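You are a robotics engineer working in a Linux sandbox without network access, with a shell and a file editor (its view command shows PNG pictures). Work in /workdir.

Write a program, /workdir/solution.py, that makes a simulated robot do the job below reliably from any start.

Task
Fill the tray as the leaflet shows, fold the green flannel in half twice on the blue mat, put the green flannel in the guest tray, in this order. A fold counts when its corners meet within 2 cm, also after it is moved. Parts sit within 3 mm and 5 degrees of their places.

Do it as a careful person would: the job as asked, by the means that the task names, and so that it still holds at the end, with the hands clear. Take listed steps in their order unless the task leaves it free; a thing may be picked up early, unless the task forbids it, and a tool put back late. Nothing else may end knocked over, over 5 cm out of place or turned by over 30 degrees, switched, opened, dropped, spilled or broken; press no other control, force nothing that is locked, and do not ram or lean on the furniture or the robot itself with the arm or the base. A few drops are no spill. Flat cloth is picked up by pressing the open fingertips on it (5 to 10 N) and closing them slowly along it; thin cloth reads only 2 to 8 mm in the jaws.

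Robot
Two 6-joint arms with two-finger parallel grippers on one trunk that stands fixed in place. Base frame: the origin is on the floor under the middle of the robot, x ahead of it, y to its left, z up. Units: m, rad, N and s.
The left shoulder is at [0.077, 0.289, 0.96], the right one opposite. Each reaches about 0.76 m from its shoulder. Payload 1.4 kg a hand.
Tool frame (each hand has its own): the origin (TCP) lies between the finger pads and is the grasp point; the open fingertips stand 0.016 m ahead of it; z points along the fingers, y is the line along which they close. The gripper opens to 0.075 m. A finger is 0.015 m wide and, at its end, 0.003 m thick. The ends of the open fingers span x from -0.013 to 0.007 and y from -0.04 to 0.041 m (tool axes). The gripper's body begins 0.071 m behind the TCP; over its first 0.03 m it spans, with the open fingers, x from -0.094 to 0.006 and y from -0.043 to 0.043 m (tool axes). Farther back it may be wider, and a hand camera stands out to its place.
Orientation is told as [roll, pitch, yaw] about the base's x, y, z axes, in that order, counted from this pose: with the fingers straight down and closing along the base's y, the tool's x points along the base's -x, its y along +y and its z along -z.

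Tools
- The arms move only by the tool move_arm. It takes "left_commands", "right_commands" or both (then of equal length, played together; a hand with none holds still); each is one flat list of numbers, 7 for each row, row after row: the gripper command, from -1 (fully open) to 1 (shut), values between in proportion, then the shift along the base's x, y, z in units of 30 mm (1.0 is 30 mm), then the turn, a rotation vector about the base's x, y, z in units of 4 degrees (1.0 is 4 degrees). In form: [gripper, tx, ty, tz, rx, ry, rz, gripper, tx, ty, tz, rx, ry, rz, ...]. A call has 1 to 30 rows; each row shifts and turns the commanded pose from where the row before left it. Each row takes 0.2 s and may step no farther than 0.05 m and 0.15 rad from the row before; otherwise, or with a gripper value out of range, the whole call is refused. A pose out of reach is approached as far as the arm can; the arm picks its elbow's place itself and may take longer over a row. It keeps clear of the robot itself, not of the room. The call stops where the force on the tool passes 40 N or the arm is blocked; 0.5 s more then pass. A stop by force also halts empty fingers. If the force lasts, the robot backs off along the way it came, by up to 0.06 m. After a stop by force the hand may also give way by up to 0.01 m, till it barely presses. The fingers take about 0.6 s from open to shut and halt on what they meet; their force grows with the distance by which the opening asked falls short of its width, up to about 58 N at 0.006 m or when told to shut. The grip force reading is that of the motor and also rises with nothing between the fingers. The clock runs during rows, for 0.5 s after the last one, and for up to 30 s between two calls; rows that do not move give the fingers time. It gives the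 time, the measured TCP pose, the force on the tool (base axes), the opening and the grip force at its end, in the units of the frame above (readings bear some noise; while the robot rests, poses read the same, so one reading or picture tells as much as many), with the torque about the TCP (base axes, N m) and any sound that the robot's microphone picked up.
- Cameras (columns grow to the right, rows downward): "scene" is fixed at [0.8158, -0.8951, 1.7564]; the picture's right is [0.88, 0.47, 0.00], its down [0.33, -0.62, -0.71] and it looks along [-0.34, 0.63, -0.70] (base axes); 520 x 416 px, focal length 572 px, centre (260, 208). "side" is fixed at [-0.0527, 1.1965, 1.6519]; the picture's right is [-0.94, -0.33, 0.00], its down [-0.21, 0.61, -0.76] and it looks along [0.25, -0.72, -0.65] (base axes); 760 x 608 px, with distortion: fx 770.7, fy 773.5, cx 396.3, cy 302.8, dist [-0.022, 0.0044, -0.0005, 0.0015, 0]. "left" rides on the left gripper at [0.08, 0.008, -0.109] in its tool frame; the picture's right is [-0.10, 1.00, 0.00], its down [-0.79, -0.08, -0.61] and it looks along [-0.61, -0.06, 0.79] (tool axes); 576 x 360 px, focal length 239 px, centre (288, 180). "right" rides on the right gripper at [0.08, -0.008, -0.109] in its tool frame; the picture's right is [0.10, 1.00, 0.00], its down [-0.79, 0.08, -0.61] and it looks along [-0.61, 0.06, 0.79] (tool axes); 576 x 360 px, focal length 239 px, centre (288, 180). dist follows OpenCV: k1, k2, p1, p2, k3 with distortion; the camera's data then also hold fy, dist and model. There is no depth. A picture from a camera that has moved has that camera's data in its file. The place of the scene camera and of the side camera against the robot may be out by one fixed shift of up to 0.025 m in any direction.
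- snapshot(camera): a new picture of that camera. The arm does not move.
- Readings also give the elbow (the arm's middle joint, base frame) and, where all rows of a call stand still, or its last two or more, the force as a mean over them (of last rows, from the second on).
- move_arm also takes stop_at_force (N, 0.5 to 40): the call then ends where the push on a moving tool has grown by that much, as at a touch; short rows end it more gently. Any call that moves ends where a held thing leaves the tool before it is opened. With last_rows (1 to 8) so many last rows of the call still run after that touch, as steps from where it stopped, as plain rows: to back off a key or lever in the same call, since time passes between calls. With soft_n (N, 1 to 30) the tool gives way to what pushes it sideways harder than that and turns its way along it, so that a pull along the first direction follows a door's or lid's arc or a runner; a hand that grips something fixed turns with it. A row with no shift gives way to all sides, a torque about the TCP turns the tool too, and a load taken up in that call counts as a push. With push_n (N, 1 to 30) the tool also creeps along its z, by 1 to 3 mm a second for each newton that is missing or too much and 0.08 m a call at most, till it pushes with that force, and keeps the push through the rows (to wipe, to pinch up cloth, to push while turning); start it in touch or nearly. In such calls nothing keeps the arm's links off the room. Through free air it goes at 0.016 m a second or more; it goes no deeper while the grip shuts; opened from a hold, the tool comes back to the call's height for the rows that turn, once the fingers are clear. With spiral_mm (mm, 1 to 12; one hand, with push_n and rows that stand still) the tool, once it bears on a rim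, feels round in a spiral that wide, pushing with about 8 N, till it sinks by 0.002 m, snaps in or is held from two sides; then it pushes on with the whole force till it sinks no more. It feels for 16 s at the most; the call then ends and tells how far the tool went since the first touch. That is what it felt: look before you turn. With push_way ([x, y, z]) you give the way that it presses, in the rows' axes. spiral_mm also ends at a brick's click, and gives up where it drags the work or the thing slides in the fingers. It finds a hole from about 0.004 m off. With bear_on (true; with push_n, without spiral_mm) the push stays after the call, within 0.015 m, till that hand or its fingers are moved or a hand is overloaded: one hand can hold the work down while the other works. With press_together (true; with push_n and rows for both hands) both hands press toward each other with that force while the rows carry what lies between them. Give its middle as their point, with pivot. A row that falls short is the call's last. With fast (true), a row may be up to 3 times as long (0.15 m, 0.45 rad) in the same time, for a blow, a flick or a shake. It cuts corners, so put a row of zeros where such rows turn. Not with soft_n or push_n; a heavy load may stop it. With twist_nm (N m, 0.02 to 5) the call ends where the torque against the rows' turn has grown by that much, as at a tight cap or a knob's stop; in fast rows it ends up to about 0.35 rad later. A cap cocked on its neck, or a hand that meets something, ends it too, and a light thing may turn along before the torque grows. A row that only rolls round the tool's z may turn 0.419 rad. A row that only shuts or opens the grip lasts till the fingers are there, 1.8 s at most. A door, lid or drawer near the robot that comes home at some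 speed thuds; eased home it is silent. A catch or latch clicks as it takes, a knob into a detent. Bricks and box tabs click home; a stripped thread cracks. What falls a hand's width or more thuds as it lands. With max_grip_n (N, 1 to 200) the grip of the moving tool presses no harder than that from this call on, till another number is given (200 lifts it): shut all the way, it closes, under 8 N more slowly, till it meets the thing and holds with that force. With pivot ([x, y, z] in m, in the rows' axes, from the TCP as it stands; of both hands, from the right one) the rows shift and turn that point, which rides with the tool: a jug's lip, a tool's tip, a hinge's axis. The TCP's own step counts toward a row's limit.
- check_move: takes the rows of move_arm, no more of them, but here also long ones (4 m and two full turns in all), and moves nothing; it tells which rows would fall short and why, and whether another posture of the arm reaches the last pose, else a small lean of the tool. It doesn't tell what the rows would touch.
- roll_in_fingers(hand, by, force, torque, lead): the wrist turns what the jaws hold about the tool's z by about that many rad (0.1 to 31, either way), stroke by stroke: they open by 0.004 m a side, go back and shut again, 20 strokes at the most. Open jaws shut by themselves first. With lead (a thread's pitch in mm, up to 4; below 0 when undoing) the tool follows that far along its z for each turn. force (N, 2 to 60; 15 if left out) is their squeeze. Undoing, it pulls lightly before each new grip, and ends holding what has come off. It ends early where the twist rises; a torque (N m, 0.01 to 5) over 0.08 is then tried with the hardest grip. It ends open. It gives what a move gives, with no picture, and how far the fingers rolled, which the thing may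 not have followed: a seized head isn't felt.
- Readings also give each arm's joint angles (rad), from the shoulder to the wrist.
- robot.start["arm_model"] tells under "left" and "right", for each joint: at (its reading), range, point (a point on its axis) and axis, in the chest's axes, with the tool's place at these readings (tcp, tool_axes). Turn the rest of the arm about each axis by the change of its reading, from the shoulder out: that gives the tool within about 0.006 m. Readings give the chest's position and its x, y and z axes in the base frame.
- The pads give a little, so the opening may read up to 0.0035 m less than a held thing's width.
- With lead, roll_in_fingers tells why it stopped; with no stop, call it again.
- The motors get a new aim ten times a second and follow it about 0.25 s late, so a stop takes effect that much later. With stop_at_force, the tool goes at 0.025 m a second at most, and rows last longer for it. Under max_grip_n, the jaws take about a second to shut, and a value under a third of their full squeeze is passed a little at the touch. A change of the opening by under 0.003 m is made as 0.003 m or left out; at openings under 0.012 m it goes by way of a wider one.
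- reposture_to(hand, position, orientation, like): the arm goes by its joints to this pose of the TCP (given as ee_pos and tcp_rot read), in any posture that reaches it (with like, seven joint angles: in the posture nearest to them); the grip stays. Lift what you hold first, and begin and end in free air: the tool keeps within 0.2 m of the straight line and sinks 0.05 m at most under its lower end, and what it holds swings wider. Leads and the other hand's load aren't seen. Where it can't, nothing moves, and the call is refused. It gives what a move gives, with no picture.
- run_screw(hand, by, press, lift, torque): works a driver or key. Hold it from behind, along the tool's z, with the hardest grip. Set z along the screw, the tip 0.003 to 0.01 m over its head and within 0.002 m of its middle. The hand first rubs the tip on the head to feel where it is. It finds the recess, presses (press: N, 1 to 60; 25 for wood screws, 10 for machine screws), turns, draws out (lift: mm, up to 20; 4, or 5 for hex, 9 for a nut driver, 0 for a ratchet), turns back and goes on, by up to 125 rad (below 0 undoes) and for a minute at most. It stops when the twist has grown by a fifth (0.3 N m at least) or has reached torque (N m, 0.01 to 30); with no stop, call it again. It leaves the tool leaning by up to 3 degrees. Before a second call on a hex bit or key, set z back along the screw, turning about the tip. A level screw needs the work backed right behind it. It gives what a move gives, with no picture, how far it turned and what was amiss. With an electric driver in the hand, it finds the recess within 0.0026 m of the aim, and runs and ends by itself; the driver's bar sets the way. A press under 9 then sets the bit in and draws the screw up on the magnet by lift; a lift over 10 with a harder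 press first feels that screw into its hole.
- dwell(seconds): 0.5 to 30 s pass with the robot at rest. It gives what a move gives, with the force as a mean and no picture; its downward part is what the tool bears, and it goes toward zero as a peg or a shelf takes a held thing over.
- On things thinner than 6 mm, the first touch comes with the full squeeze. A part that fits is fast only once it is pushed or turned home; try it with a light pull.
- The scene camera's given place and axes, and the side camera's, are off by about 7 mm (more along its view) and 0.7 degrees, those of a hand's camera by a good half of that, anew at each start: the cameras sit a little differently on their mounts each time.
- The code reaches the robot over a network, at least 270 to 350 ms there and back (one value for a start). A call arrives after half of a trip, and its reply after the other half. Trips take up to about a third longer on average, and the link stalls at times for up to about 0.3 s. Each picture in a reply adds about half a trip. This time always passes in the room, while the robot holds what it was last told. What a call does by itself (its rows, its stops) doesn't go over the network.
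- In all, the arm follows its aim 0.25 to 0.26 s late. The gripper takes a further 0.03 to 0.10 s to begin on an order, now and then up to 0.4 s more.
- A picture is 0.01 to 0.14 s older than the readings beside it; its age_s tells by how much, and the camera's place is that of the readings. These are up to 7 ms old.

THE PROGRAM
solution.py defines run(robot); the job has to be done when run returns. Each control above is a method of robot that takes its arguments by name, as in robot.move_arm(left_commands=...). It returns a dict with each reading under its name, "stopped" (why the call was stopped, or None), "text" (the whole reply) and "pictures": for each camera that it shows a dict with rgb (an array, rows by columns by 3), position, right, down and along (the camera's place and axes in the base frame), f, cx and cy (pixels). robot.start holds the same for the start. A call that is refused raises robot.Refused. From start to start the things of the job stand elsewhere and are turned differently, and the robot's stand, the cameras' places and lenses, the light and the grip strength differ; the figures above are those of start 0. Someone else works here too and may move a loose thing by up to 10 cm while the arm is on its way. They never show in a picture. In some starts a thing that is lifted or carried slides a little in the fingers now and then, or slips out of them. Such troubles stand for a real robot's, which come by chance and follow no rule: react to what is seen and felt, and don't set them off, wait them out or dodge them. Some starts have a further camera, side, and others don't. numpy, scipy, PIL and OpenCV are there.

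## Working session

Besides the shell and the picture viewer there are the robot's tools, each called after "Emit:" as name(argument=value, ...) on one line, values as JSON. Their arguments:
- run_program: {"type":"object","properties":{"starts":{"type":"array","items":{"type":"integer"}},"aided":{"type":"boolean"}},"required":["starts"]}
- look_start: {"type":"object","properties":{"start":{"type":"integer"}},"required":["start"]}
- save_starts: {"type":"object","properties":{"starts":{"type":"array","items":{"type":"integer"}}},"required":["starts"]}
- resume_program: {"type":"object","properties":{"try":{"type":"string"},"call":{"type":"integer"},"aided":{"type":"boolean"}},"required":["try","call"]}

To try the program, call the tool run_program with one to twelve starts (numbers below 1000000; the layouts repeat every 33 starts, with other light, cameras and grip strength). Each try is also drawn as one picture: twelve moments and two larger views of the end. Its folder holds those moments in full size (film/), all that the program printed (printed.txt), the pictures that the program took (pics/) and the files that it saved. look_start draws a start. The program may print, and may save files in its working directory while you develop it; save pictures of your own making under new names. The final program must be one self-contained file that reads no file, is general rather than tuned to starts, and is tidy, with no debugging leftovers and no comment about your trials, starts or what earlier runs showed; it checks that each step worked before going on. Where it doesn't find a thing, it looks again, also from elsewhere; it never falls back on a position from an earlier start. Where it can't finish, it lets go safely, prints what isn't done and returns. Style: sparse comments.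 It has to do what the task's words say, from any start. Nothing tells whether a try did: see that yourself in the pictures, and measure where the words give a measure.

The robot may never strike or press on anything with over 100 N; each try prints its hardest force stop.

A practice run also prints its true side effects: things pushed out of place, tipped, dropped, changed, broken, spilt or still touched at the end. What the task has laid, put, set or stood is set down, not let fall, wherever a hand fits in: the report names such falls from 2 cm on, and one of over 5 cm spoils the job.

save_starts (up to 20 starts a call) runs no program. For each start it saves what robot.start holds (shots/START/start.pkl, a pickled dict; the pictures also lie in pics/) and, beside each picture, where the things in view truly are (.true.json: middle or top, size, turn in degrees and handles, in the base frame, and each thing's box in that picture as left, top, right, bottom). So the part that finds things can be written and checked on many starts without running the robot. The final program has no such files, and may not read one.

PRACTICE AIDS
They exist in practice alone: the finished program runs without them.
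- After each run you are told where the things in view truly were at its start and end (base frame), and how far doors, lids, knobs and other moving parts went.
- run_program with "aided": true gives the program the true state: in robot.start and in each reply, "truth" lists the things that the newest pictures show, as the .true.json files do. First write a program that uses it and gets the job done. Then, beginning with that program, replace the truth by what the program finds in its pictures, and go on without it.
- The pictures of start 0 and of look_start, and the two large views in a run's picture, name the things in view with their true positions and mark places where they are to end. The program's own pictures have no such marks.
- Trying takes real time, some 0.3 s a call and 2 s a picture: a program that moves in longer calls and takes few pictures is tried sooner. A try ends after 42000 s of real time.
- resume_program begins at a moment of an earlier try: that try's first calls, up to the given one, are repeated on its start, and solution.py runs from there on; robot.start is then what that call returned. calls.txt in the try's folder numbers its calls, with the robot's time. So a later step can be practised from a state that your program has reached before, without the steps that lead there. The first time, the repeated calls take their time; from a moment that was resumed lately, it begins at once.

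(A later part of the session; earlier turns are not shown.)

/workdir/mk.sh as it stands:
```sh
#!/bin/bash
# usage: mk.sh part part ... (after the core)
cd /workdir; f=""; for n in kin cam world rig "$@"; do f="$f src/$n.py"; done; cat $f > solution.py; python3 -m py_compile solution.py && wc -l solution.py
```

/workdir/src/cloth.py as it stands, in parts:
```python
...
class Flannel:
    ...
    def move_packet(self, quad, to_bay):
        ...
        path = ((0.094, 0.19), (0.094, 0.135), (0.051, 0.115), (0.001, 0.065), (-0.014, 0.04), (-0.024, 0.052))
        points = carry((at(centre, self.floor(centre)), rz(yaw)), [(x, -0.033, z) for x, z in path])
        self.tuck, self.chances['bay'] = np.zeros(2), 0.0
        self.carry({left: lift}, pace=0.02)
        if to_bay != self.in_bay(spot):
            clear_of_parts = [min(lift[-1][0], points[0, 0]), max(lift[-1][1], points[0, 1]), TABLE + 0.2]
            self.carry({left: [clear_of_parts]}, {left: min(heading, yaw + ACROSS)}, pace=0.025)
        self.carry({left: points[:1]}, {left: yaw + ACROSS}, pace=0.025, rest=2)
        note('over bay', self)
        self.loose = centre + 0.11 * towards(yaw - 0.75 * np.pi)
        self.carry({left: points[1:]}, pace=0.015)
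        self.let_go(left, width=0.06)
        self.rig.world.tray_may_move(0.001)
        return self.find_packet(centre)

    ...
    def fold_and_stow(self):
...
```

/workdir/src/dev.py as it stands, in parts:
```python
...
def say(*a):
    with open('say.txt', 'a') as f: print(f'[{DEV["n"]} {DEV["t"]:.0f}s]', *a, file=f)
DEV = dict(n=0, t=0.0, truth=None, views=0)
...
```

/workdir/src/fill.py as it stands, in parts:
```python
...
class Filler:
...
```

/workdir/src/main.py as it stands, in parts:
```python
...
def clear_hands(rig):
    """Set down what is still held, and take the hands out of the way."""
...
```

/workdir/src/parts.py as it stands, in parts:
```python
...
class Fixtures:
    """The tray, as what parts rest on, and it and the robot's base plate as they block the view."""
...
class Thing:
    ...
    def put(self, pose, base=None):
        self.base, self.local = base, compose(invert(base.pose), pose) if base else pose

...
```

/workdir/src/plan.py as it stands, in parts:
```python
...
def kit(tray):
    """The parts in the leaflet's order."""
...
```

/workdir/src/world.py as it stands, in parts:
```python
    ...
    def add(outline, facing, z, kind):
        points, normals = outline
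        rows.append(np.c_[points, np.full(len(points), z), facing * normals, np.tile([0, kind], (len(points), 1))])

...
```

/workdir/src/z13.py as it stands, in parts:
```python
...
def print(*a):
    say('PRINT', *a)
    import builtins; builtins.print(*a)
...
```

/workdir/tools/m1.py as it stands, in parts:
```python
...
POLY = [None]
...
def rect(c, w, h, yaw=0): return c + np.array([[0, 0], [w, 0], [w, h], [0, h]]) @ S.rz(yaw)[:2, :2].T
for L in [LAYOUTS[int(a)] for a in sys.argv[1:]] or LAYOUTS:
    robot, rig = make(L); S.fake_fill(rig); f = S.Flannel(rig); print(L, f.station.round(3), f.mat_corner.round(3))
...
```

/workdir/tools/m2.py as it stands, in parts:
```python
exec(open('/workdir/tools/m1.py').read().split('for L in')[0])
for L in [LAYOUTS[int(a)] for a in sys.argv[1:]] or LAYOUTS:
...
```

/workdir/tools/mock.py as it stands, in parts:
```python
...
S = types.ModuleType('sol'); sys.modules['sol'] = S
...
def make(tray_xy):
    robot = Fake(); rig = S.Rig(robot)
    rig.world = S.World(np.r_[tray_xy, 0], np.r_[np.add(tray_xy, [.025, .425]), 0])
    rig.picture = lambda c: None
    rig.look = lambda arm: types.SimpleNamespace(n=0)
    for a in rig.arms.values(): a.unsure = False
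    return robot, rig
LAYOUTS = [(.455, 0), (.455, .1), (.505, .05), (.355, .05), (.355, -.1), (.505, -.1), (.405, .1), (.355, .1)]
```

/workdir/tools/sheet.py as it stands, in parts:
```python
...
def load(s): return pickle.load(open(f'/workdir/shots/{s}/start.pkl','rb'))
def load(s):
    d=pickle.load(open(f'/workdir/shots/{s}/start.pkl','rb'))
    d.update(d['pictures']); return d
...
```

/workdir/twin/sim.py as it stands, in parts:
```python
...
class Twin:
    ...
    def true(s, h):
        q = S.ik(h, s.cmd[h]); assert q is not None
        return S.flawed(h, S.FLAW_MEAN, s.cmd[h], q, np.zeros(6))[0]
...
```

```bash
cd /workdir; cat src/rig.py src/setup.py
```

```text
# ---------------------------------------------------------------- room to move

def box_distance(points, pose, half):
    d = np.abs((points - pose[0]) @ pose[1]) - half
    return norm(np.maximum(d, 0)) + np.minimum(d.max(-1), 0)


@functools.lru_cache(None)
def hand_balls(hand, opening):
    """The hand as balls (x, y, z, radius) in the tool's frame."""
    balls = []
    for z in (0.016, 0.012, 0.007, 0.0, -0.008, -0.016, -0.025, -0.033, -0.04, -0.048, -0.06, -0.07):
        far, thick = (np.interp(-z, -FINGER[:, 0], FINGER[:, k]) for k in (1, 2))
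        for x in np.linspace(far, FINGER_NEAR, 2 + int(-far / 0.009)):
            balls += [(x, side * (opening / 2 + y), z, 0.0) for side in (-1, 1) for y in (0, thick)]
    balls += [(x, y, z, 0.008) for x in np.linspace(-0.087, -0.002, 6) for y in np.linspace(-0.04, 0.04, 6) for z in (-0.066, -0.082)]
    balls += [(-0.044, 0, z, 0.035) for z in (-0.11, -0.14, -0.17)]
    balls += [(x, 0.006 * SIDE[hand], -0.117, 0.01) for x in (0.0, 0.015, 0.03, 0.045, 0.06)]
    return np.array(balls + [(0.085, 0.008 * SIDE[hand], -0.117, 0.024)])


def link_balls(hand, q):
    shoulder, elbow, wrist, centre = chain(hand, q)[1][1:5]
    balls = [np.r_[a + (b - a) * s, 0.04] for a, b in ((shoulder, elbow), (elbow, wrist)) for s in (0.4, 0.6, 0.8, 1.0)]
    return np.array(balls + [np.r_[wrist, 0.05], np.r_[centre, 0.05]])


BULKY_HAND = np.array([[-0.044, 0, -0.12, 0.04], [-0.044, 0, -0.07, 0.068], [-0.02, 0.025, -0.03, 0.035], [-0.02, -0.025, -0.03, 0.035],
                       [0, 0, 0, 0.025], [0.085, 0, -0.117, 0.034], [0.035, 0, -0.117, 0.025]])


def moved_balls(pose, balls):
    return np.c_[carry(pose, balls[:, :3]), balls[:, 3]]


PLATE = (np.array([0.0375, 0.0, 0.87]), np.eye(3)), np.array([0.1175, 0.42, 0.027])


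def robot_distance(points):
    d = box_distance(points, *PLATE) - 0.008
    for hand in SIDE:
        d = np.minimum(d, norm(points - arm_base(hand) + [0, 0, 0.02]) - 0.07)
    return d


def tray_distance(points, tray):
    local = (points - at(tray, TABLE)) @ rz(tray[2])
    xy, z = local[..., :2], local[..., 2]
    d = box_distance(local, (np.zeros(3), np.eye(3)), np.r_[TRAY_HALF, TRAY_HIGH])
    return np.maximum(d, np.minimum(BAY_HALF - np.abs(xy - BAY).max(-1), z - BAY_FLOOR))


def floor_at(xy, tray):
    """The height of table or tray at these places."""
    local = (xy - tray[:2]) @ rz(tray[2])[:2, :2]
    return TABLE + np.where(np.all(np.abs(local - BAY) < BAY_HALF, -1), BAY_FLOOR, TRAY_HIGH) * np.all(np.abs(local) < TRAY_HALF, -1)


def leaflet_distance(points, tray):
    x, y, z = np.moveaxis((points - at(tray, TABLE)) @ rz(tray[2]), -1, 0)
    foot = np.interp(y, (-0.25, -0.2), (0.32, 0.24))
    return np.maximum(np.maximum(0.83 * (foot - x) + 0.56 * z, y - 0.23), z - 0.27)


def laundry_distance(points, mat):
    x, y, z = np.moveaxis((points - at(mat, TABLE)) @ rz(mat[2]), -1, 0)
    return np.maximum(z - 0.06, np.minimum(0.28 - y, np.maximum(0.2 - x, -y)))


# ---------------------------------------------------------------- the robot

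TIME_LIMIT = 9000
PARKED = {hand: (np.array([0.24, 0.56 * SIDE[hand], 0.99]), tool_rot(0.9 * SIDE[hand], 0.2)) for hand in SIDE}


def spline(waypoints, lengths, pace):
    """Rows along a chain of legs, gentle at both ends; a leg is a function of its share."""
    ends = np.cumsum(lengths)
    total = max(ends[-1], 1e-6)
    count = max(2, int(np.ceil(total / pace + min(2.0, total / pace * 2))))
    speed = np.minimum(np.minimum(np.arange(count) + 0.5, np.arange(count)[::-1] + 0.3) / 2, 1)
    out = []
    for s in np.cumsum(speed) / speed.sum() * total:
        k = min(np.searchsorted(ends, s), len(ends) - 1)
        out.append(waypoints[k](1 - (ends[k] - s) / max(lengths[k], 1e-9)))
    return out


def stride(a, b):
    d = gap(a, b)
    return max(norm(d[:3]), 0.3 * norm(d[3:]))


class Arm:
    def __init__(self, hand, reading):
        self.hand = hand
        self.flaws = FLAW_MEAN
        self.sense, self.drift = np.zeros(6), np.zeros(6)
        self.q = None
        self.hear(reading)
        self.aim, self.unsure = self.read, True
        self.load = np.zeros((0, 4))
        self.grip = 1 - 2 * min(self.opening / JAW, 1)
        self.given_mount = compose(invert(self.read), View(reading['pictures'][hand]).given)
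        self.mount, self.mounts_read = self.given_mount, 1

    def hear(self, reading):
        get = lambda name: np.array(reading[f'{self.hand}_{name}'], float)
        q = np.delete(get('joint angles'), 2)
        if self.q is not None:
            self.sense = np.clip(self.sense + (q - self.q) / 0.003 * (np.abs(q - self.q) > 0.0025), -1, 1)
        self.q = q
        self.read = get('ee_pos'), Rot.from_euler('xyz', get('tcp_rot')).as_matrix() @ DOWN
        self.opening, self.force = float(get('opening')), get('contact_force')

    @property
    def pose(self):
        return nudged(flawed(self.hand, self.flaws, self.read, self.q, self.sense)[0], self.drift)

    def pose_at(self, q):
        return flawed(self.hand, self.flaws, fk(self.hand, q), q, np.zeros(6))[0]

    def joints_for(self, pose):
        return joints_for(self.hand, self.flaws, pose)

    def reaches(self, pose, margin=0.03):
        return slack(self.joints_for(pose)) > margin

    def command_for(self, pose):
        if not self.reaches(pose, -0.02):
            pose = self.leaning(pose, most=0.2, margin=-0.02)
        if pose is None:
            raise Trouble(f'the {self.hand} arm does not reach there')
        return fk(self.hand, self.joints_for(pose))

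    def aimed_joints(self):
        q = ik(self.hand, self.aim)
        return self.q if q is None else q

    def aimed(self):
        return self.pose_at(self.aimed_joints())

    def give(self, pose):
        """How far the fingertips yield upward per newton."""
        tool, points, axes = chain(self.hand, self.joints_for(pose))
        return (cross(axes, tip_of(tool) - points)[:, 2] ** 2 / JOINT_STIFFNESS).sum()

    def leaning(self, pose, toward=None, most=1.8, margin=0.04, least=0.0):
        """The pose, leant outward about its fingertips as far as it takes to reach it; None if that does not help."""
        way = rz(facing(self.hand, pose[0]) if toward is None else toward)
        for lean in np.arange(least, most, 0.025):
            leant = tip_pose(tip_of(pose), way @ ry(-lean) @ way.T @ pose[1])
            if self.reaches(leant, margin):
                return leant
        return None


class Rig:
    def __init__(self, robot):
        self.robot = robot
        self.arms = {hand: Arm(hand, robot.start) for hand in SIDE}
        self.cameras = [name for name in ('scene', 'side') if name in robot.start['pictures']]
        self.world = None
        self.things = []
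        self.lowest, self.heap = TABLE, 0.0
        self.casts = {}
        self.stopped, self.time_left, self.began = None, TIME_LIMIT, time.monotonic()

    def call(self, control, **arguments):
        try:
            reply = getattr(self.robot, control)(**arguments)
        except self.robot.Refused as refusal:
            for arm in self.arms.values():
                if f'{arm.hand}_commands' in arguments:
                    arm.aim, arm.unsure = arm.read, True
            raise Trouble(f'{control} was refused: {refusal}') from refusal
        for arm in self.arms.values():
            arm.hear(reply)
        self.stopped, self.time_left = reply['stopped'], TIME_LIMIT - max(reply['t'], (time.monotonic() - self.began) / 4)
        return reply

    def send(self, commands, grips=None, rest=0, **options):
        """Play commanded poses, hand by hand; true if the call was not stopped."""
        count = max(len(poses) for poses in commands.values()) + rest
        rows = {}
        for hand, poses in commands.items():
            arm = self.arms[hand]
            poses = [arm.aim] + list(poses)
            poses += poses[-1:] * (count + 1 - len(poses))
            grip = np.broadcast_to((grips or {}).get(hand, arm.grip), count)
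            rows[hand] = np.c_[grip, [gap(b, a) for a, b in zip(poses, poses[1:])]]
            arm.aim, arm.grip = poses[-1], float(grip[-1])
        sizes = np.max([np.maximum(norm(r[:, 1:4]) / 0.049, norm(r[:, 4:]) / 0.147) for r in rows.values()], 0)
        parts = (sizes / (3 if options.get('fast') else 1)).astype(int) + 1
        count = parts.sum()
        for hand, r in rows.items():
            rows[hand] = np.repeat(np.c_[r[:, 0], r[:, 1:] / parts[:, None] / np.repeat([0.03, np.radians(4)], 3)], parts, 0)
        for k in range(0, count, 30):
            reply = self.call('move_arm', **{f'{hand}_commands': r[k:k + 30].ravel().tolist() for hand, r in rows.items()}, **options)
            lost = self.stopped or 'out of reach' in reply['text']
            if lost or 'push_n' in options:
                for hand in SIDE if self.stopped else rows:
                    self.arms[hand].aim, self.arms[hand].unsure = self.arms[hand].read, not (self.stopped and hand in rows)
            if lost:
                return False
        return True

    def follow(self, paths, pace=0.04, grips=None, rest=0, **options):
        """Move the hands together along straight legs through true poses."""
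        chains = {hand: [self.arms[hand].aimed()] + list(poses) for hand, poses in paths.items()}
        legs = range(max(map(len, chains.values())) - 1)
        lengths = [max(stride(c[k], c[k + 1]) for c in chains.values()) for k in legs]
        rows = spline([lambda s, k=k: {hand: between(c[k], c[k + 1], s) for hand, c in chains.items()} for k in legs], lengths, pace)
        return self.send({hand: [self.arms[hand].command_for(row[hand]) for row in rows] for hand in paths}, grips, rest, **options)

    def line(self, arm, *poses, pace=0.03, opening=None, **options):
        grips = None if opening is None else {arm.hand: 1 - 2 * opening / JAW}
        return self.follow({arm.hand: poses}, pace, grips, **options)

    def swing(self, arm, joints, pace=0.04, opening=None, **options):
        """Move through joint postures."""
        if arm.unsure:
            self.anchor(arm)
        arm.drift = np.zeros(6)
        qs = [arm.aimed_joints()] + list(joints)
        dense = [a + (b - a) * s for a, b in zip(qs, qs[1:]) for s in np.linspace(0, 1, 8, endpoint=False)] + qs[-1:]
        poses = [fk(arm.hand, q) for q in dense]
        legs = [lambda s, a=a, b=b: fk(arm.hand, a + (b - a) * s) for a, b in zip(dense, dense[1:])]
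        rows = spline(legs, [stride(a, b) for a, b in zip(poses, poses[1:])], pace)
        return self.send({arm.hand: rows}, None if opening is None else {arm.hand: 1 - 2 * opening / JAW}, **options)

    def anchor(self, arm):
        """Make the commanded pose a known one."""
        p, R = arm.aim = arm.read
        arm.unsure = False
        with contextlib.suppress(Trouble):
            self.call('reposture_to', hand=arm.hand, position=p.tolist(), orientation=Rot.from_matrix(R @ DOWN).as_euler('xyz').tolist())

    def clearance(self, arm, qs, opening=None, floor=None, ignore=(), load=True, alone=False):
        """The least room that arm, hand and load have in these postures."""
        shape = hand_balls(arm.hand, round(max(arm.opening, 0) if opening is None else opening, 3))
        shape = np.vstack([shape, arm.load]) if load else shape
        hand = np.vstack([moved_balls(arm.pose_at(q), shape) for q in qs])
        links = np.vstack([link_balls(arm.hand, q) for q in qs])
        balls = np.vstack([hand, links])
        points, tray = balls[:, :3], self.world.tray
        rooms = [tray_distance(points, tray), leaflet_distance(points, tray), laundry_distance(points, self.world.mat)]
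        rooms += [thing.distance(points) for thing in self.things if thing not in ignore and thing.base is not arm]
        rooms.append(points[:, 2] - (self.lowest if floor is None else floor))
        if self.heap:
            rooms.append(box_distance(points, flat_pose(self.world.mat), np.r_[MAT_HALF - 0.02, self.heap]))
        room = min((np.min(rooms, 0) - balls[:, 3]).min(), (robot_distance(hand[:, :3]) - hand[:, 3]).min())
        if alone:
            return room
        other = next(a for a in self.arms.values() if a is not arm)
        other_links = link_balls(other.hand, other.q)
        other_balls = np.vstack([moved_balls(other.pose, BULKY_HAND), other_links])
        between_arms = (norm(points[:, None] - other_balls[:, :3]) - other_balls[:, 3] - balls[:, 3:]).min() - 0.02
        return min(room, between_arms, norm(links[:, None, :3] - other_links[:, :3]).min() - 0.17)

    def way(self, arm, start, goal, opening=None):
        """Postures that lead from one to the other with room to spare, or None."""
        wanted = min(0.025, self.clearance(arm, [start], opening), self.clearance(arm, [goal], opening)) - 0.003

        def raised(q, z, inward):
            p, R = arm.pose_at(q)
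            p = at(p[:2] + inward * unit(arm_base(arm.hand)[:2] - p[:2]), max(p[2], TABLE + z))
            pose = arm.leaning((p, R), most=1.0)
            return pose and arm.joints_for(pose)

        routes = [[]]
        for inward, z in itertools.product((0, 0.06, -0.06), (0.1, 0.14, 0.18, 0.24, 0.3)):
            a, b = raised(start, z, inward), raised(goal, z, inward)
            routes += [[a], [b], [a, b]]
        for route in routes:
            if any(q is None for q in route):
                continue
            qs = [start] + route + [goal]
            steps = [max(2, int(stride(fk(arm.hand, a), fk(arm.hand, b)) / 0.015)) for a, b in zip(qs, qs[1:])]
            dense = [a + (b - a) * s for a, b, n in zip(qs, qs[1:], steps) for s in np.arange(1, n + 1) / n]
            if all(self.clearance(arm, dense[k::3], opening) > wanted for k in range(min(3, len(dense)))):
                return qs[1:]
        return None

    def travel(self, arm, pose, opening=None, pace=0.042, **options):
        goal = arm.joints_for(pose)
        if slack(goal) < 0:
            raise Trouble(f'the {arm.hand} arm does not reach there')
        widest = max(arm.opening, opening or 0)
        route = self.way(arm, arm.aimed_joints(), goal, widest)
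        if route is None:
            raise Trouble(f'no free way for the {arm.hand} arm')
        return self.swing(arm, route, pace, opening, **options)

    def park(self, arm):
        for _ in range(3):
            with contextlib.suppress(Trouble):
                if self.travel(arm, PARKED[arm.hand]):
                    return
            higher = arm.leaning(shifted(arm.pose, 0.03 * UP), most=0.5, margin=0.0)
            if higher:
                self.line(arm, higher)
        raise Trouble(f'the {arm.hand} arm cannot get back')

    def jaws(self, arm, opening, rows=1, **options):
        widths = np.linspace(arm.opening, opening, rows + 1)[1:]
        return self.send({arm.hand: [arm.aim] * rows}, {arm.hand: 1 - 2 * widths / JAW}, **options)

    def picture(self, camera):
        view = View(self.robot.snapshot(camera=camera)['pictures'][camera])
        view.camera = camera
        if camera in self.arms:
            arm = self.arms[camera]
            arm.mounts_read += 1
            arm.given_mount = between(arm.given_mount, compose(invert(arm.read), view.given), 1 / arm.mounts_read)
            view.hand, view.opening = camera, arm.opening
            view.state = compose(view.given, invert(arm.given_mount)), arm.q, arm.sense
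        return view

    def place_view(self, view):
        arm = self.arms[view.hand]
        view.mount = arm.mount
        view.mask_gripper(arm.mount, view.opening)
        free = view.free.copy()
        view.tray_met = self.world.sight(view, [solid for thing in self.things for solid in thing.solids()])
        view.tool = compose(view.pose, invert(arm.mount))
        self.balance(view)
        view.free = free
        for each in self.arms.values():
            each.flaws = self.world.flaws(each.hand)
        arm.drift = np.zeros(6)
        arm.drift = gap(view.tool, arm.pose)
        return view

    def balance(self, view):
        """Take out the camera's colour cast, as judged by the mat."""
        logs = np.log(cv2.GaussianBlur(view.colour, (0, 0), 0.8))
        hues = logs[..., 1:2] - logs[..., ::2]
        spots = np.array(list(itertools.product(np.linspace(-0.95, 0.95, 40), repeat=2))) * MAT_HALF
        spots = carry(flat_pose(self.world.mat), np.c_[spots, np.zeros(len(spots))])
        uv = view.project(spots[view.local(spots)[:, 2] > 0.05])
        found = sample(hues, np.vstack([uv[view.sees(uv)], [0, 0]]))[:-1]
        found = found[found[:, 0] - found[:, 1] > 0.2]
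        casts = self.casts.setdefault(view.camera, [])
        if len(found) > 150:
            casts.append(np.median(found, 0) - MAT_HUES)
        view.hues = hues - (np.median(casts, 0) if casts else np.zeros(2)).astype(np.float32)

    def look(self, arm):
        return self.place_view(self.picture(arm.hand))

    def inspect(self, arm, target, distance, leans=(0.0, 1.2), swerves=(0, 0.5, -0.5), spin=0.0, opening=JAW):
        """Look at a place from as steeply above as the arm can."""
        for lean, swerve in itertools.product(np.arange(*leans, 0.1), swerves):
            pose = watching(arm.hand, target, distance, lean, spin, swerve)
            q = arm.joints_for(pose)
            if slack(q) > 0.05 and self.clearance(arm, [q], opening) > 0.02:
                self.travel(arm, pose, opening)
                return self.look(arm)
        raise Trouble(f'the {arm.hand} hand finds no place to look from')


def facing(hand, point):
    return bearing(point[:2] - arm_base(hand)[:2])


def watching(hand, target, distance, lean, spin=0.0, swerve=0.0, off_axis=0.33):
    """The tool pose whose camera sees the target from that far, in the clear part of its picture."""
    R = tool_rot(facing(hand, target) + swerve, lean, spin)
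    return target - R @ (np.array([0.08, 0, -0.109]) + distance * np.array([-np.sin(off_axis), 0, np.cos(off_axis)])), R


# ---------------------------------------------------------------- getting the bearings

def get_bearings(rig):
    """Find mat and tray, and learn from them where the hands and their cameras truly are."""
    for hand, arm in rig.arms.items():
        rig.swing(arm, [ik(hand, PARKED[hand])], opening=JAW)
    views = [rig.picture(camera) for camera in rig.cameras]
    scans = [(scan_table(v, False, (0.45, 0.0), (0.25, 0.3)), scan_table(v, True, (0.47, 0.35), (0.25, 0.4))) for v in views]
    (tray, _), (mat, _) = max(scans, key=lambda scan: scan[0][1] + scan[1][1])
    rig.world = World(tray, mat)
    for hand, arm in rig.arms.items():
        for k, (offset, distance, lean, spin, swerve) in enumerate((((0.0, 0.06), 0.36, 0.15, 0, 0), ((0.03, 0.0), 0.3, 0.2, 0.9, -0.3),
                                                                    ((0.0, 0.05), 0.3, 0.2, -0.9, 0.3), ((0.06, 0.0), 0.27, 0.55, 0, 0))):
            for more in np.arange(0, 0.6, 0.1):
                pose = watching(hand, at(rig.world.tray[:2] + offset, TABLE + 0.02), distance, lean + more, spin, swerve)
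                pose[0][2] = max(pose[0][2], 0.9)
                if arm.reaches(pose, 0.08):
                    break
            rig.swing(arm, [arm.joints_for(pose)], rest=1)
            view = rig.picture(hand)
            if k == 0:
                arm.mount = fit_mount([view, View(rig.robot.start['pictures'][hand])], arm.given_mount)
            rig.place_view(view)
        stretched = np.array([-SIDE[hand] * facing(hand, rig.world.tray) - 0.25, 0.95, 0.6, 1.43, np.pi / 2, 0.0])
        rig.swing(arm, [stretched], rest=1)
        rig.look(arm)
        rig.swing(arm, [ik(hand, PARKED[hand])])
    return views
```

```bash
cd /workdir; python - <<'E'
s=open('src/dev.py').read()
s=s.replace("""as f: print(f'[{DEV["n"]} {DEV["t"]:.0f}s]', *a, file=f)""","""as f: f.write(' '.join(map(str, (f'[{DEV["n"]} {DEV["t"]:.0f}s]',) + a)) + '\\n')""")
open('src/dev.py','w').write(s)
E
grep -n "print(" src/{kin,cam,world,rig,setup,parts,plan,fill,outline,judge,cloth,main,z0,q0,z13,dev}.py
./mk.sh setup parts plan fill outline judge cloth main weights z0 q0 z13 dev
cat > tools/m5.py <<'E'
# smoke test of the dev hooks
exec(open('/workdir/tools/m1.py').read().split('for L in')[0])
import json, glob
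truth = json.load(open(glob.glob('/workdir/shots/0/pics/*scene*.true.json')[0]))
truth = truth if isinstance(truth, list) else truth.get('things', truth)
for L in LAYOUTS[:1]:
    robot, rig = make(L); tray = S.Fixtures(rig.world)
    for part in S.kit(tray): part.put(part.seat, tray); rig.things.append(part)
    S.DEV['truth'] = truth; S.DEV['tray'] = np.r_[L, 0]
    f = S.Flannel(rig); st = f.station; NEXT = [None]
    x = max(f.mat_corner[0] + 0.035, 0.316) + .015
    bay = np.add(L, S.BAY); mat = np.maximum(st + [.1, .12], [.4, 0])
    real = S.note
    def note(tag, *a):
        if tag in ('over bay', 'down2'): POLY[0] = NEXT[0]
        if tag == 'down': POLY[0] = rect(np.array([x, st[1] + .01]), .158, .31); NEXT[0] = rect(POLY[0][0], .16, .16)
        if tag == 'stretched': POLY[0] = rect(np.array([x, st[1] + .01]), .31, .31)
        real(tag, *a)
    S.note = note
    gaps = iter([.004, .023, .01, .023, .05, .01, .01])
    S.layer_corners = lambda views, corner, inward, floor, folds: corner + np.array([[[0, 0]] * 3 + [[next(gaps), 0]]] * 9)
    mp = f.move_packet
    def move_packet(q, to_bay):
        NEXT[0] = rect(bay - [.08, .085], .16, .16) if to_bay else rect(mat - [.073, .08], .16, .16); return mp(q, to_bay)
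    f.move_packet = move_packet
    POLY[0] = rect(st + [0.0, 0.01], .31, .31)
    r = f.fold_and_stow(); S.clear_hands(rig); print(L, r, '%.0fs' % robot.t)
    try: 1/0
    except Exception as e:
        S.note('TROUBLE', f, e); fl = S.Filler(rig); S.note('trouble', fl, fl.parts[0], e); S.print('x', 1)
print(open('/tmp/mock/say.txt').read()[-3500:])
E
cd tools; python m5.py | cut -c1-220
```

```text
src/cloth.py:652:                print(f'Flannel: {trouble}; trying again.')
src/main.py:26:            print(f'Tray: {trouble}.')
src/main.py:51:        print(f'Stopped: {trouble}.')
src/main.py:54:    print('Not done: ' + '; '.join(undone) + '.' if undone else 'Done.')
src/z13.py:37:def print(*a):
src/z13.py:39:    import builtins; builtins.print(*a)
3481 solution.py
(0.455, 0) True 423s
x 1
 0 0 0 ids 3 1 1 3
[50 152s] state F2 ((331,206),(493,206),(493,368),(331,368)) [3 1 1 3] | T ((596,283,8),(507,253,3),(554,227,20),(446,427,4)) open 0.22
[50 152s] STATE F2 P0.00 est 23 ((0,0),(23,0),(0,0)) true 184 ((61,-174),(61,-174),(0,0)) z(4,3,3,4) quad ((-99,-111),(63,-111),(63,51),(-99,51)) v 4 tray (0,0)-90.0
[55 164s] packet taken 12 | T ((596,283,8),(507,253,3),(554,227,20),(446,427,4)) open 0.22 | l 1 (120,1,-20) w4.0
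[57 169s] over bay | T ((596,283,8),(507,253,3),(554,227,20),(446,427,4)) open 0.22 | l 2 (26,-70,-170) w4.0
[68 208s] peek F2 0 0 0 0 ids 3 1 1 3
[68 208s] state HOP mat ((357,236),(519,236),(519,398),(357,398)) [3 1 1 3] | T ((596,283,8),(507,253,3),(554,227,20),(446,427,4)) open 0.22
[68 208s] STATE mat P1.00 est 10 ((0,0),(10,0),(0,0)) true 184 ((61,-174),(61,-174),(0,0)) z(4,3,3,4) quad ((-73,-81),(89,-81),(89,81),(-73,81)) v 4 tray (0,0)-90.0
[73 220s] packet taken 12 | T ((596,283,8),(507,253,3),(554,227,20),(446,427,4)) open 0.22 | l 1 (94,-29,-20) w4.0
[76 233s] over bay | T ((596,283,8),(507,253,3),(554,227,20),(446,427,4)) open 0.22 | l 2 (173,329,-178) w4.0
[85 258s] peek BAY 0 0 0 0 ids 3 1 1 3
[85 258s] state HOP bay ((317,76),(317,-86),(479,-86),(479,76)) [3 1 1 3] | T ((596,283,8),(507,253,3),(554,227,20),(446,427,4)) open 0.22
[85 258s] STATE bay P0.00 est 23 ((0,0),(23,0),(0,0)) true 184 ((61,-174),(61,-174),(0,0)) z(4,3,3,4) quad ((-81,76),(-81,-86),(81,-86),(81,76)) v 4 tray (0,0)-90.0
[90 271s] packet taken 12 | T ((596,283,8),(507,253,3),(554,227,20),(446,427,4)) open 0.22 | l 1 (145,233,-28) w4.0
[92 276s] over bay | T ((596,283,8),(507,253,3),(554,227,20),(446,427,4)) open 0.22 | l 2 (173,329,-178) w4.0
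[101 302s] peek BAY 0 0 0 0 ids 3 1 1 3
[101 302s] state HOP bay ((317,76),(317,-86),(479,-86),(479,76)) [3 1 1 3] | T ((596,283,8),(507,253,3),(554,227,20),(446,427,4)) open 0.22
[101 302s] STATE bay P0.00 est 50 ((0,0),(50,0),(0,0)) true 184 ((61,-174),(61,-174),(0,0)) z(4,3,3,4) quad ((-81,76),(-81,-86),(81,-86),(81,76)) v 4 tray (0,0)-90.0
[106 314s] packet taken 12 | T ((596,283,8),(507,253,3),(554,227,20),(446,427,4)) open 0.22 | l 1 (145,233,-28) w4.0
[109 327s] over bay | T ((596,283,8),(507,253,3),(554,227,20),(446,427,4)) open 0.22 | l 2 (26,-69,-170) w4.0
[120 367s] peek F2 0 0 0 0 ids 3 1 1 3
[120 367s] state HOP mat ((357,236),(519,236),(519,398),(357,398)) [3 1 1 3] | T ((596,283,8),(507,253,3),(554,227,20),(446,427,4)) open 0.22
[120 367s] STATE mat P1.00 est 10 ((0,0),(10,0),(0,0)) true 184 ((61,-174),(61,-174),(0,0)) z(4,3,3,4) quad ((-73,-81),(89,-81),(89,81),(-73,81)) v 4 tray (0,0)-90.0
[125 378s] packet taken 12 | T ((596,283,8),(507,253,3),(554,227,20),(446,427,4)) open 0.22 | l 1 (94,-29,-20) w4.0
[128 391s] over bay | T ((596,283,8),(507,253,3),(554,227,20),(446,427,4)) open 0.22 | l 2 (173,329,-178) w4.0
[137 416s] peek BAY 0 0 0 0 ids 3 1 1 3
[137 416s] state HOP bay ((317,76),(317,-86),(479,-86),(479,76)) [3 1 1 3] | T ((596,283,8),(507,253,3),(554,227,20),(446,427,4)) open 0.22
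[137 416s] STATE bay P1.00 est 10 ((0,0),(10,0),(0,0)) true 184 ((61,-174),(61,-174),(0,0)) z(4,3,3,4) quad ((-81,76),(-81,-86),(81,-86),(81,76)) v 4 tray (0,0)-90.0
[139 423s] WHERE  ZeroDivisionError('division by zero')
[139 423s] TROUBLE ZeroDivisionError('division by zero') | T ((596,283,8),(507,253,3),(554,227,20),(446,427,4)) open 0.22
[139 423s] WHERE  ZeroDivisionError('division by zero')
[139 423s] trouble green bottle ZeroDivisionError('division by zero')
[139 423s] PRINT x 1
```

```bash
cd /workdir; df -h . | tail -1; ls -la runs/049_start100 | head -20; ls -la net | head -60
```

```text
/dev/vda        252G  5.8G   76G   8% /
total 1812
drwxr-xr-x   2 agent agent    4096 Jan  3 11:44 .
drwxr-xr-x 241 agent agent   12288 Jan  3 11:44 ..
-rw-r--r--   1 agent agent   15320 Jan  1  1970 calls.txt
-rw-r--r--   1 agent agent 1598795 Jan  1  1970 film.png
-rw-r--r--   1 agent agent   56807 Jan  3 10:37 notes.pkl
-rw-r--r--   1 agent agent       0 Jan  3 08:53 printed.txt
-rw-r--r--   1 agent agent   15198 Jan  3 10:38 say.txt
-rw-r--r--   1 agent agent  145106 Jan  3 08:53 solution.py
total 89884
drwxr-xr-x  2 agent agent     4096 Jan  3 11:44 .
drwxr-xr-x 21 agent agent     4096 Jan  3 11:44 ..
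-rw-r--r--  1 agent agent     2614 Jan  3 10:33 a.log
-rw-r--r--  1 agent agent   560522 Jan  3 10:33 a.pkl
-rw-r--r--  1 agent agent     1266 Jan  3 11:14 chk.py
-rw-r--r--  1 agent agent     1707 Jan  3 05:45 common.py
-rw-r--r--  1 agent agent      345 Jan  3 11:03 f0.log
-rw-r--r--  1 agent agent   560522 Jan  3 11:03 f0.pkl
-rw-r--r--  1 agent agent      345 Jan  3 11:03 f1.log
-rw-r--r--  1 agent agent   560522 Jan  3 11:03 f1.pkl
-rw-r--r--  1 agent agent     1254 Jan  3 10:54 fuse.py
-rw-r--r--  1 agent agent     3426 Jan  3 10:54 fuse2.py
-rw-r--r--  1 agent agent     2620 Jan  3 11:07 g0.log
-rw-r--r--  1 agent agent   276015 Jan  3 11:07 g0.pkl
-rw-r--r--  1 agent agent     2620 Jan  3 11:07 g1.log
-rw-r--r--  1 agent agent   276015 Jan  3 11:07 g1.pkl
-rw-r--r--  1 agent agent     2620 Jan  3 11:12 g2.log
-rw-r--r--  1 agent agent   276015 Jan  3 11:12 g2.pkl
-rw-r--r--  1 agent agent     2620 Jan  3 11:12 gall.log
-rw-r--r--  1 agent agent   276015 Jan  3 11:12 gall.pkl
-rw-r--r--  1 agent agent      502 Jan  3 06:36 gen1.log
-rw-r--r--  1 agent agent      499 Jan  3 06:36 gen2.log
-rw-r--r--  1 agent agent      338 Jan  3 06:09 go1.sh
-rw-r--r--  1 agent agent     2623 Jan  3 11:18 h1.log
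-rw-r--r--  1 agent agent   276015 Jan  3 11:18 h1.pkl
-rw-r--r--  1 agent agent 15817837 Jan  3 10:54 heat_a.pkl
-rw-r--r--  1 agent agent 15817837 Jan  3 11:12 heat_g#.pkl
-rw-r--r--  1 agent agent 15817837 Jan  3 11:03 heat_s.pkl
-rw-r--r--  1 agent agent     4327 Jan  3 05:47 model.py
-rw-r--r--  1 agent agent     1096 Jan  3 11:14 pack.py
-rw-r--r--  1 agent agent  5452594 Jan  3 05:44 real_045.pkl
-rw-r--r--  1 agent agent 21807769 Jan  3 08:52 real_048.pkl
-rw-r--r--  1 agent agent  4147504 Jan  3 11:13 real_s047.pkl
-rw-r--r--  1 agent agent  4024618 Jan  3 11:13 real_s048.pkl
-rw-r--r--  1 agent agent  5665201 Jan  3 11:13 real_s049.pkl
-rw-r--r--  1 agent agent     2616 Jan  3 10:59 s.log
-rw-r--r--  1 agent agent   276015 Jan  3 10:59 s.pkl
-rw-r--r--  1 agent agent      620 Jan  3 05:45 s1.py
-rw-r--r--  1 agent agent      729 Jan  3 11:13 still.py
-rw-r--r--  1 agent agent    13969 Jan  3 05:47 synth.py
-rw-r--r--  1 agent agent     5774 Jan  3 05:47 train.py
```

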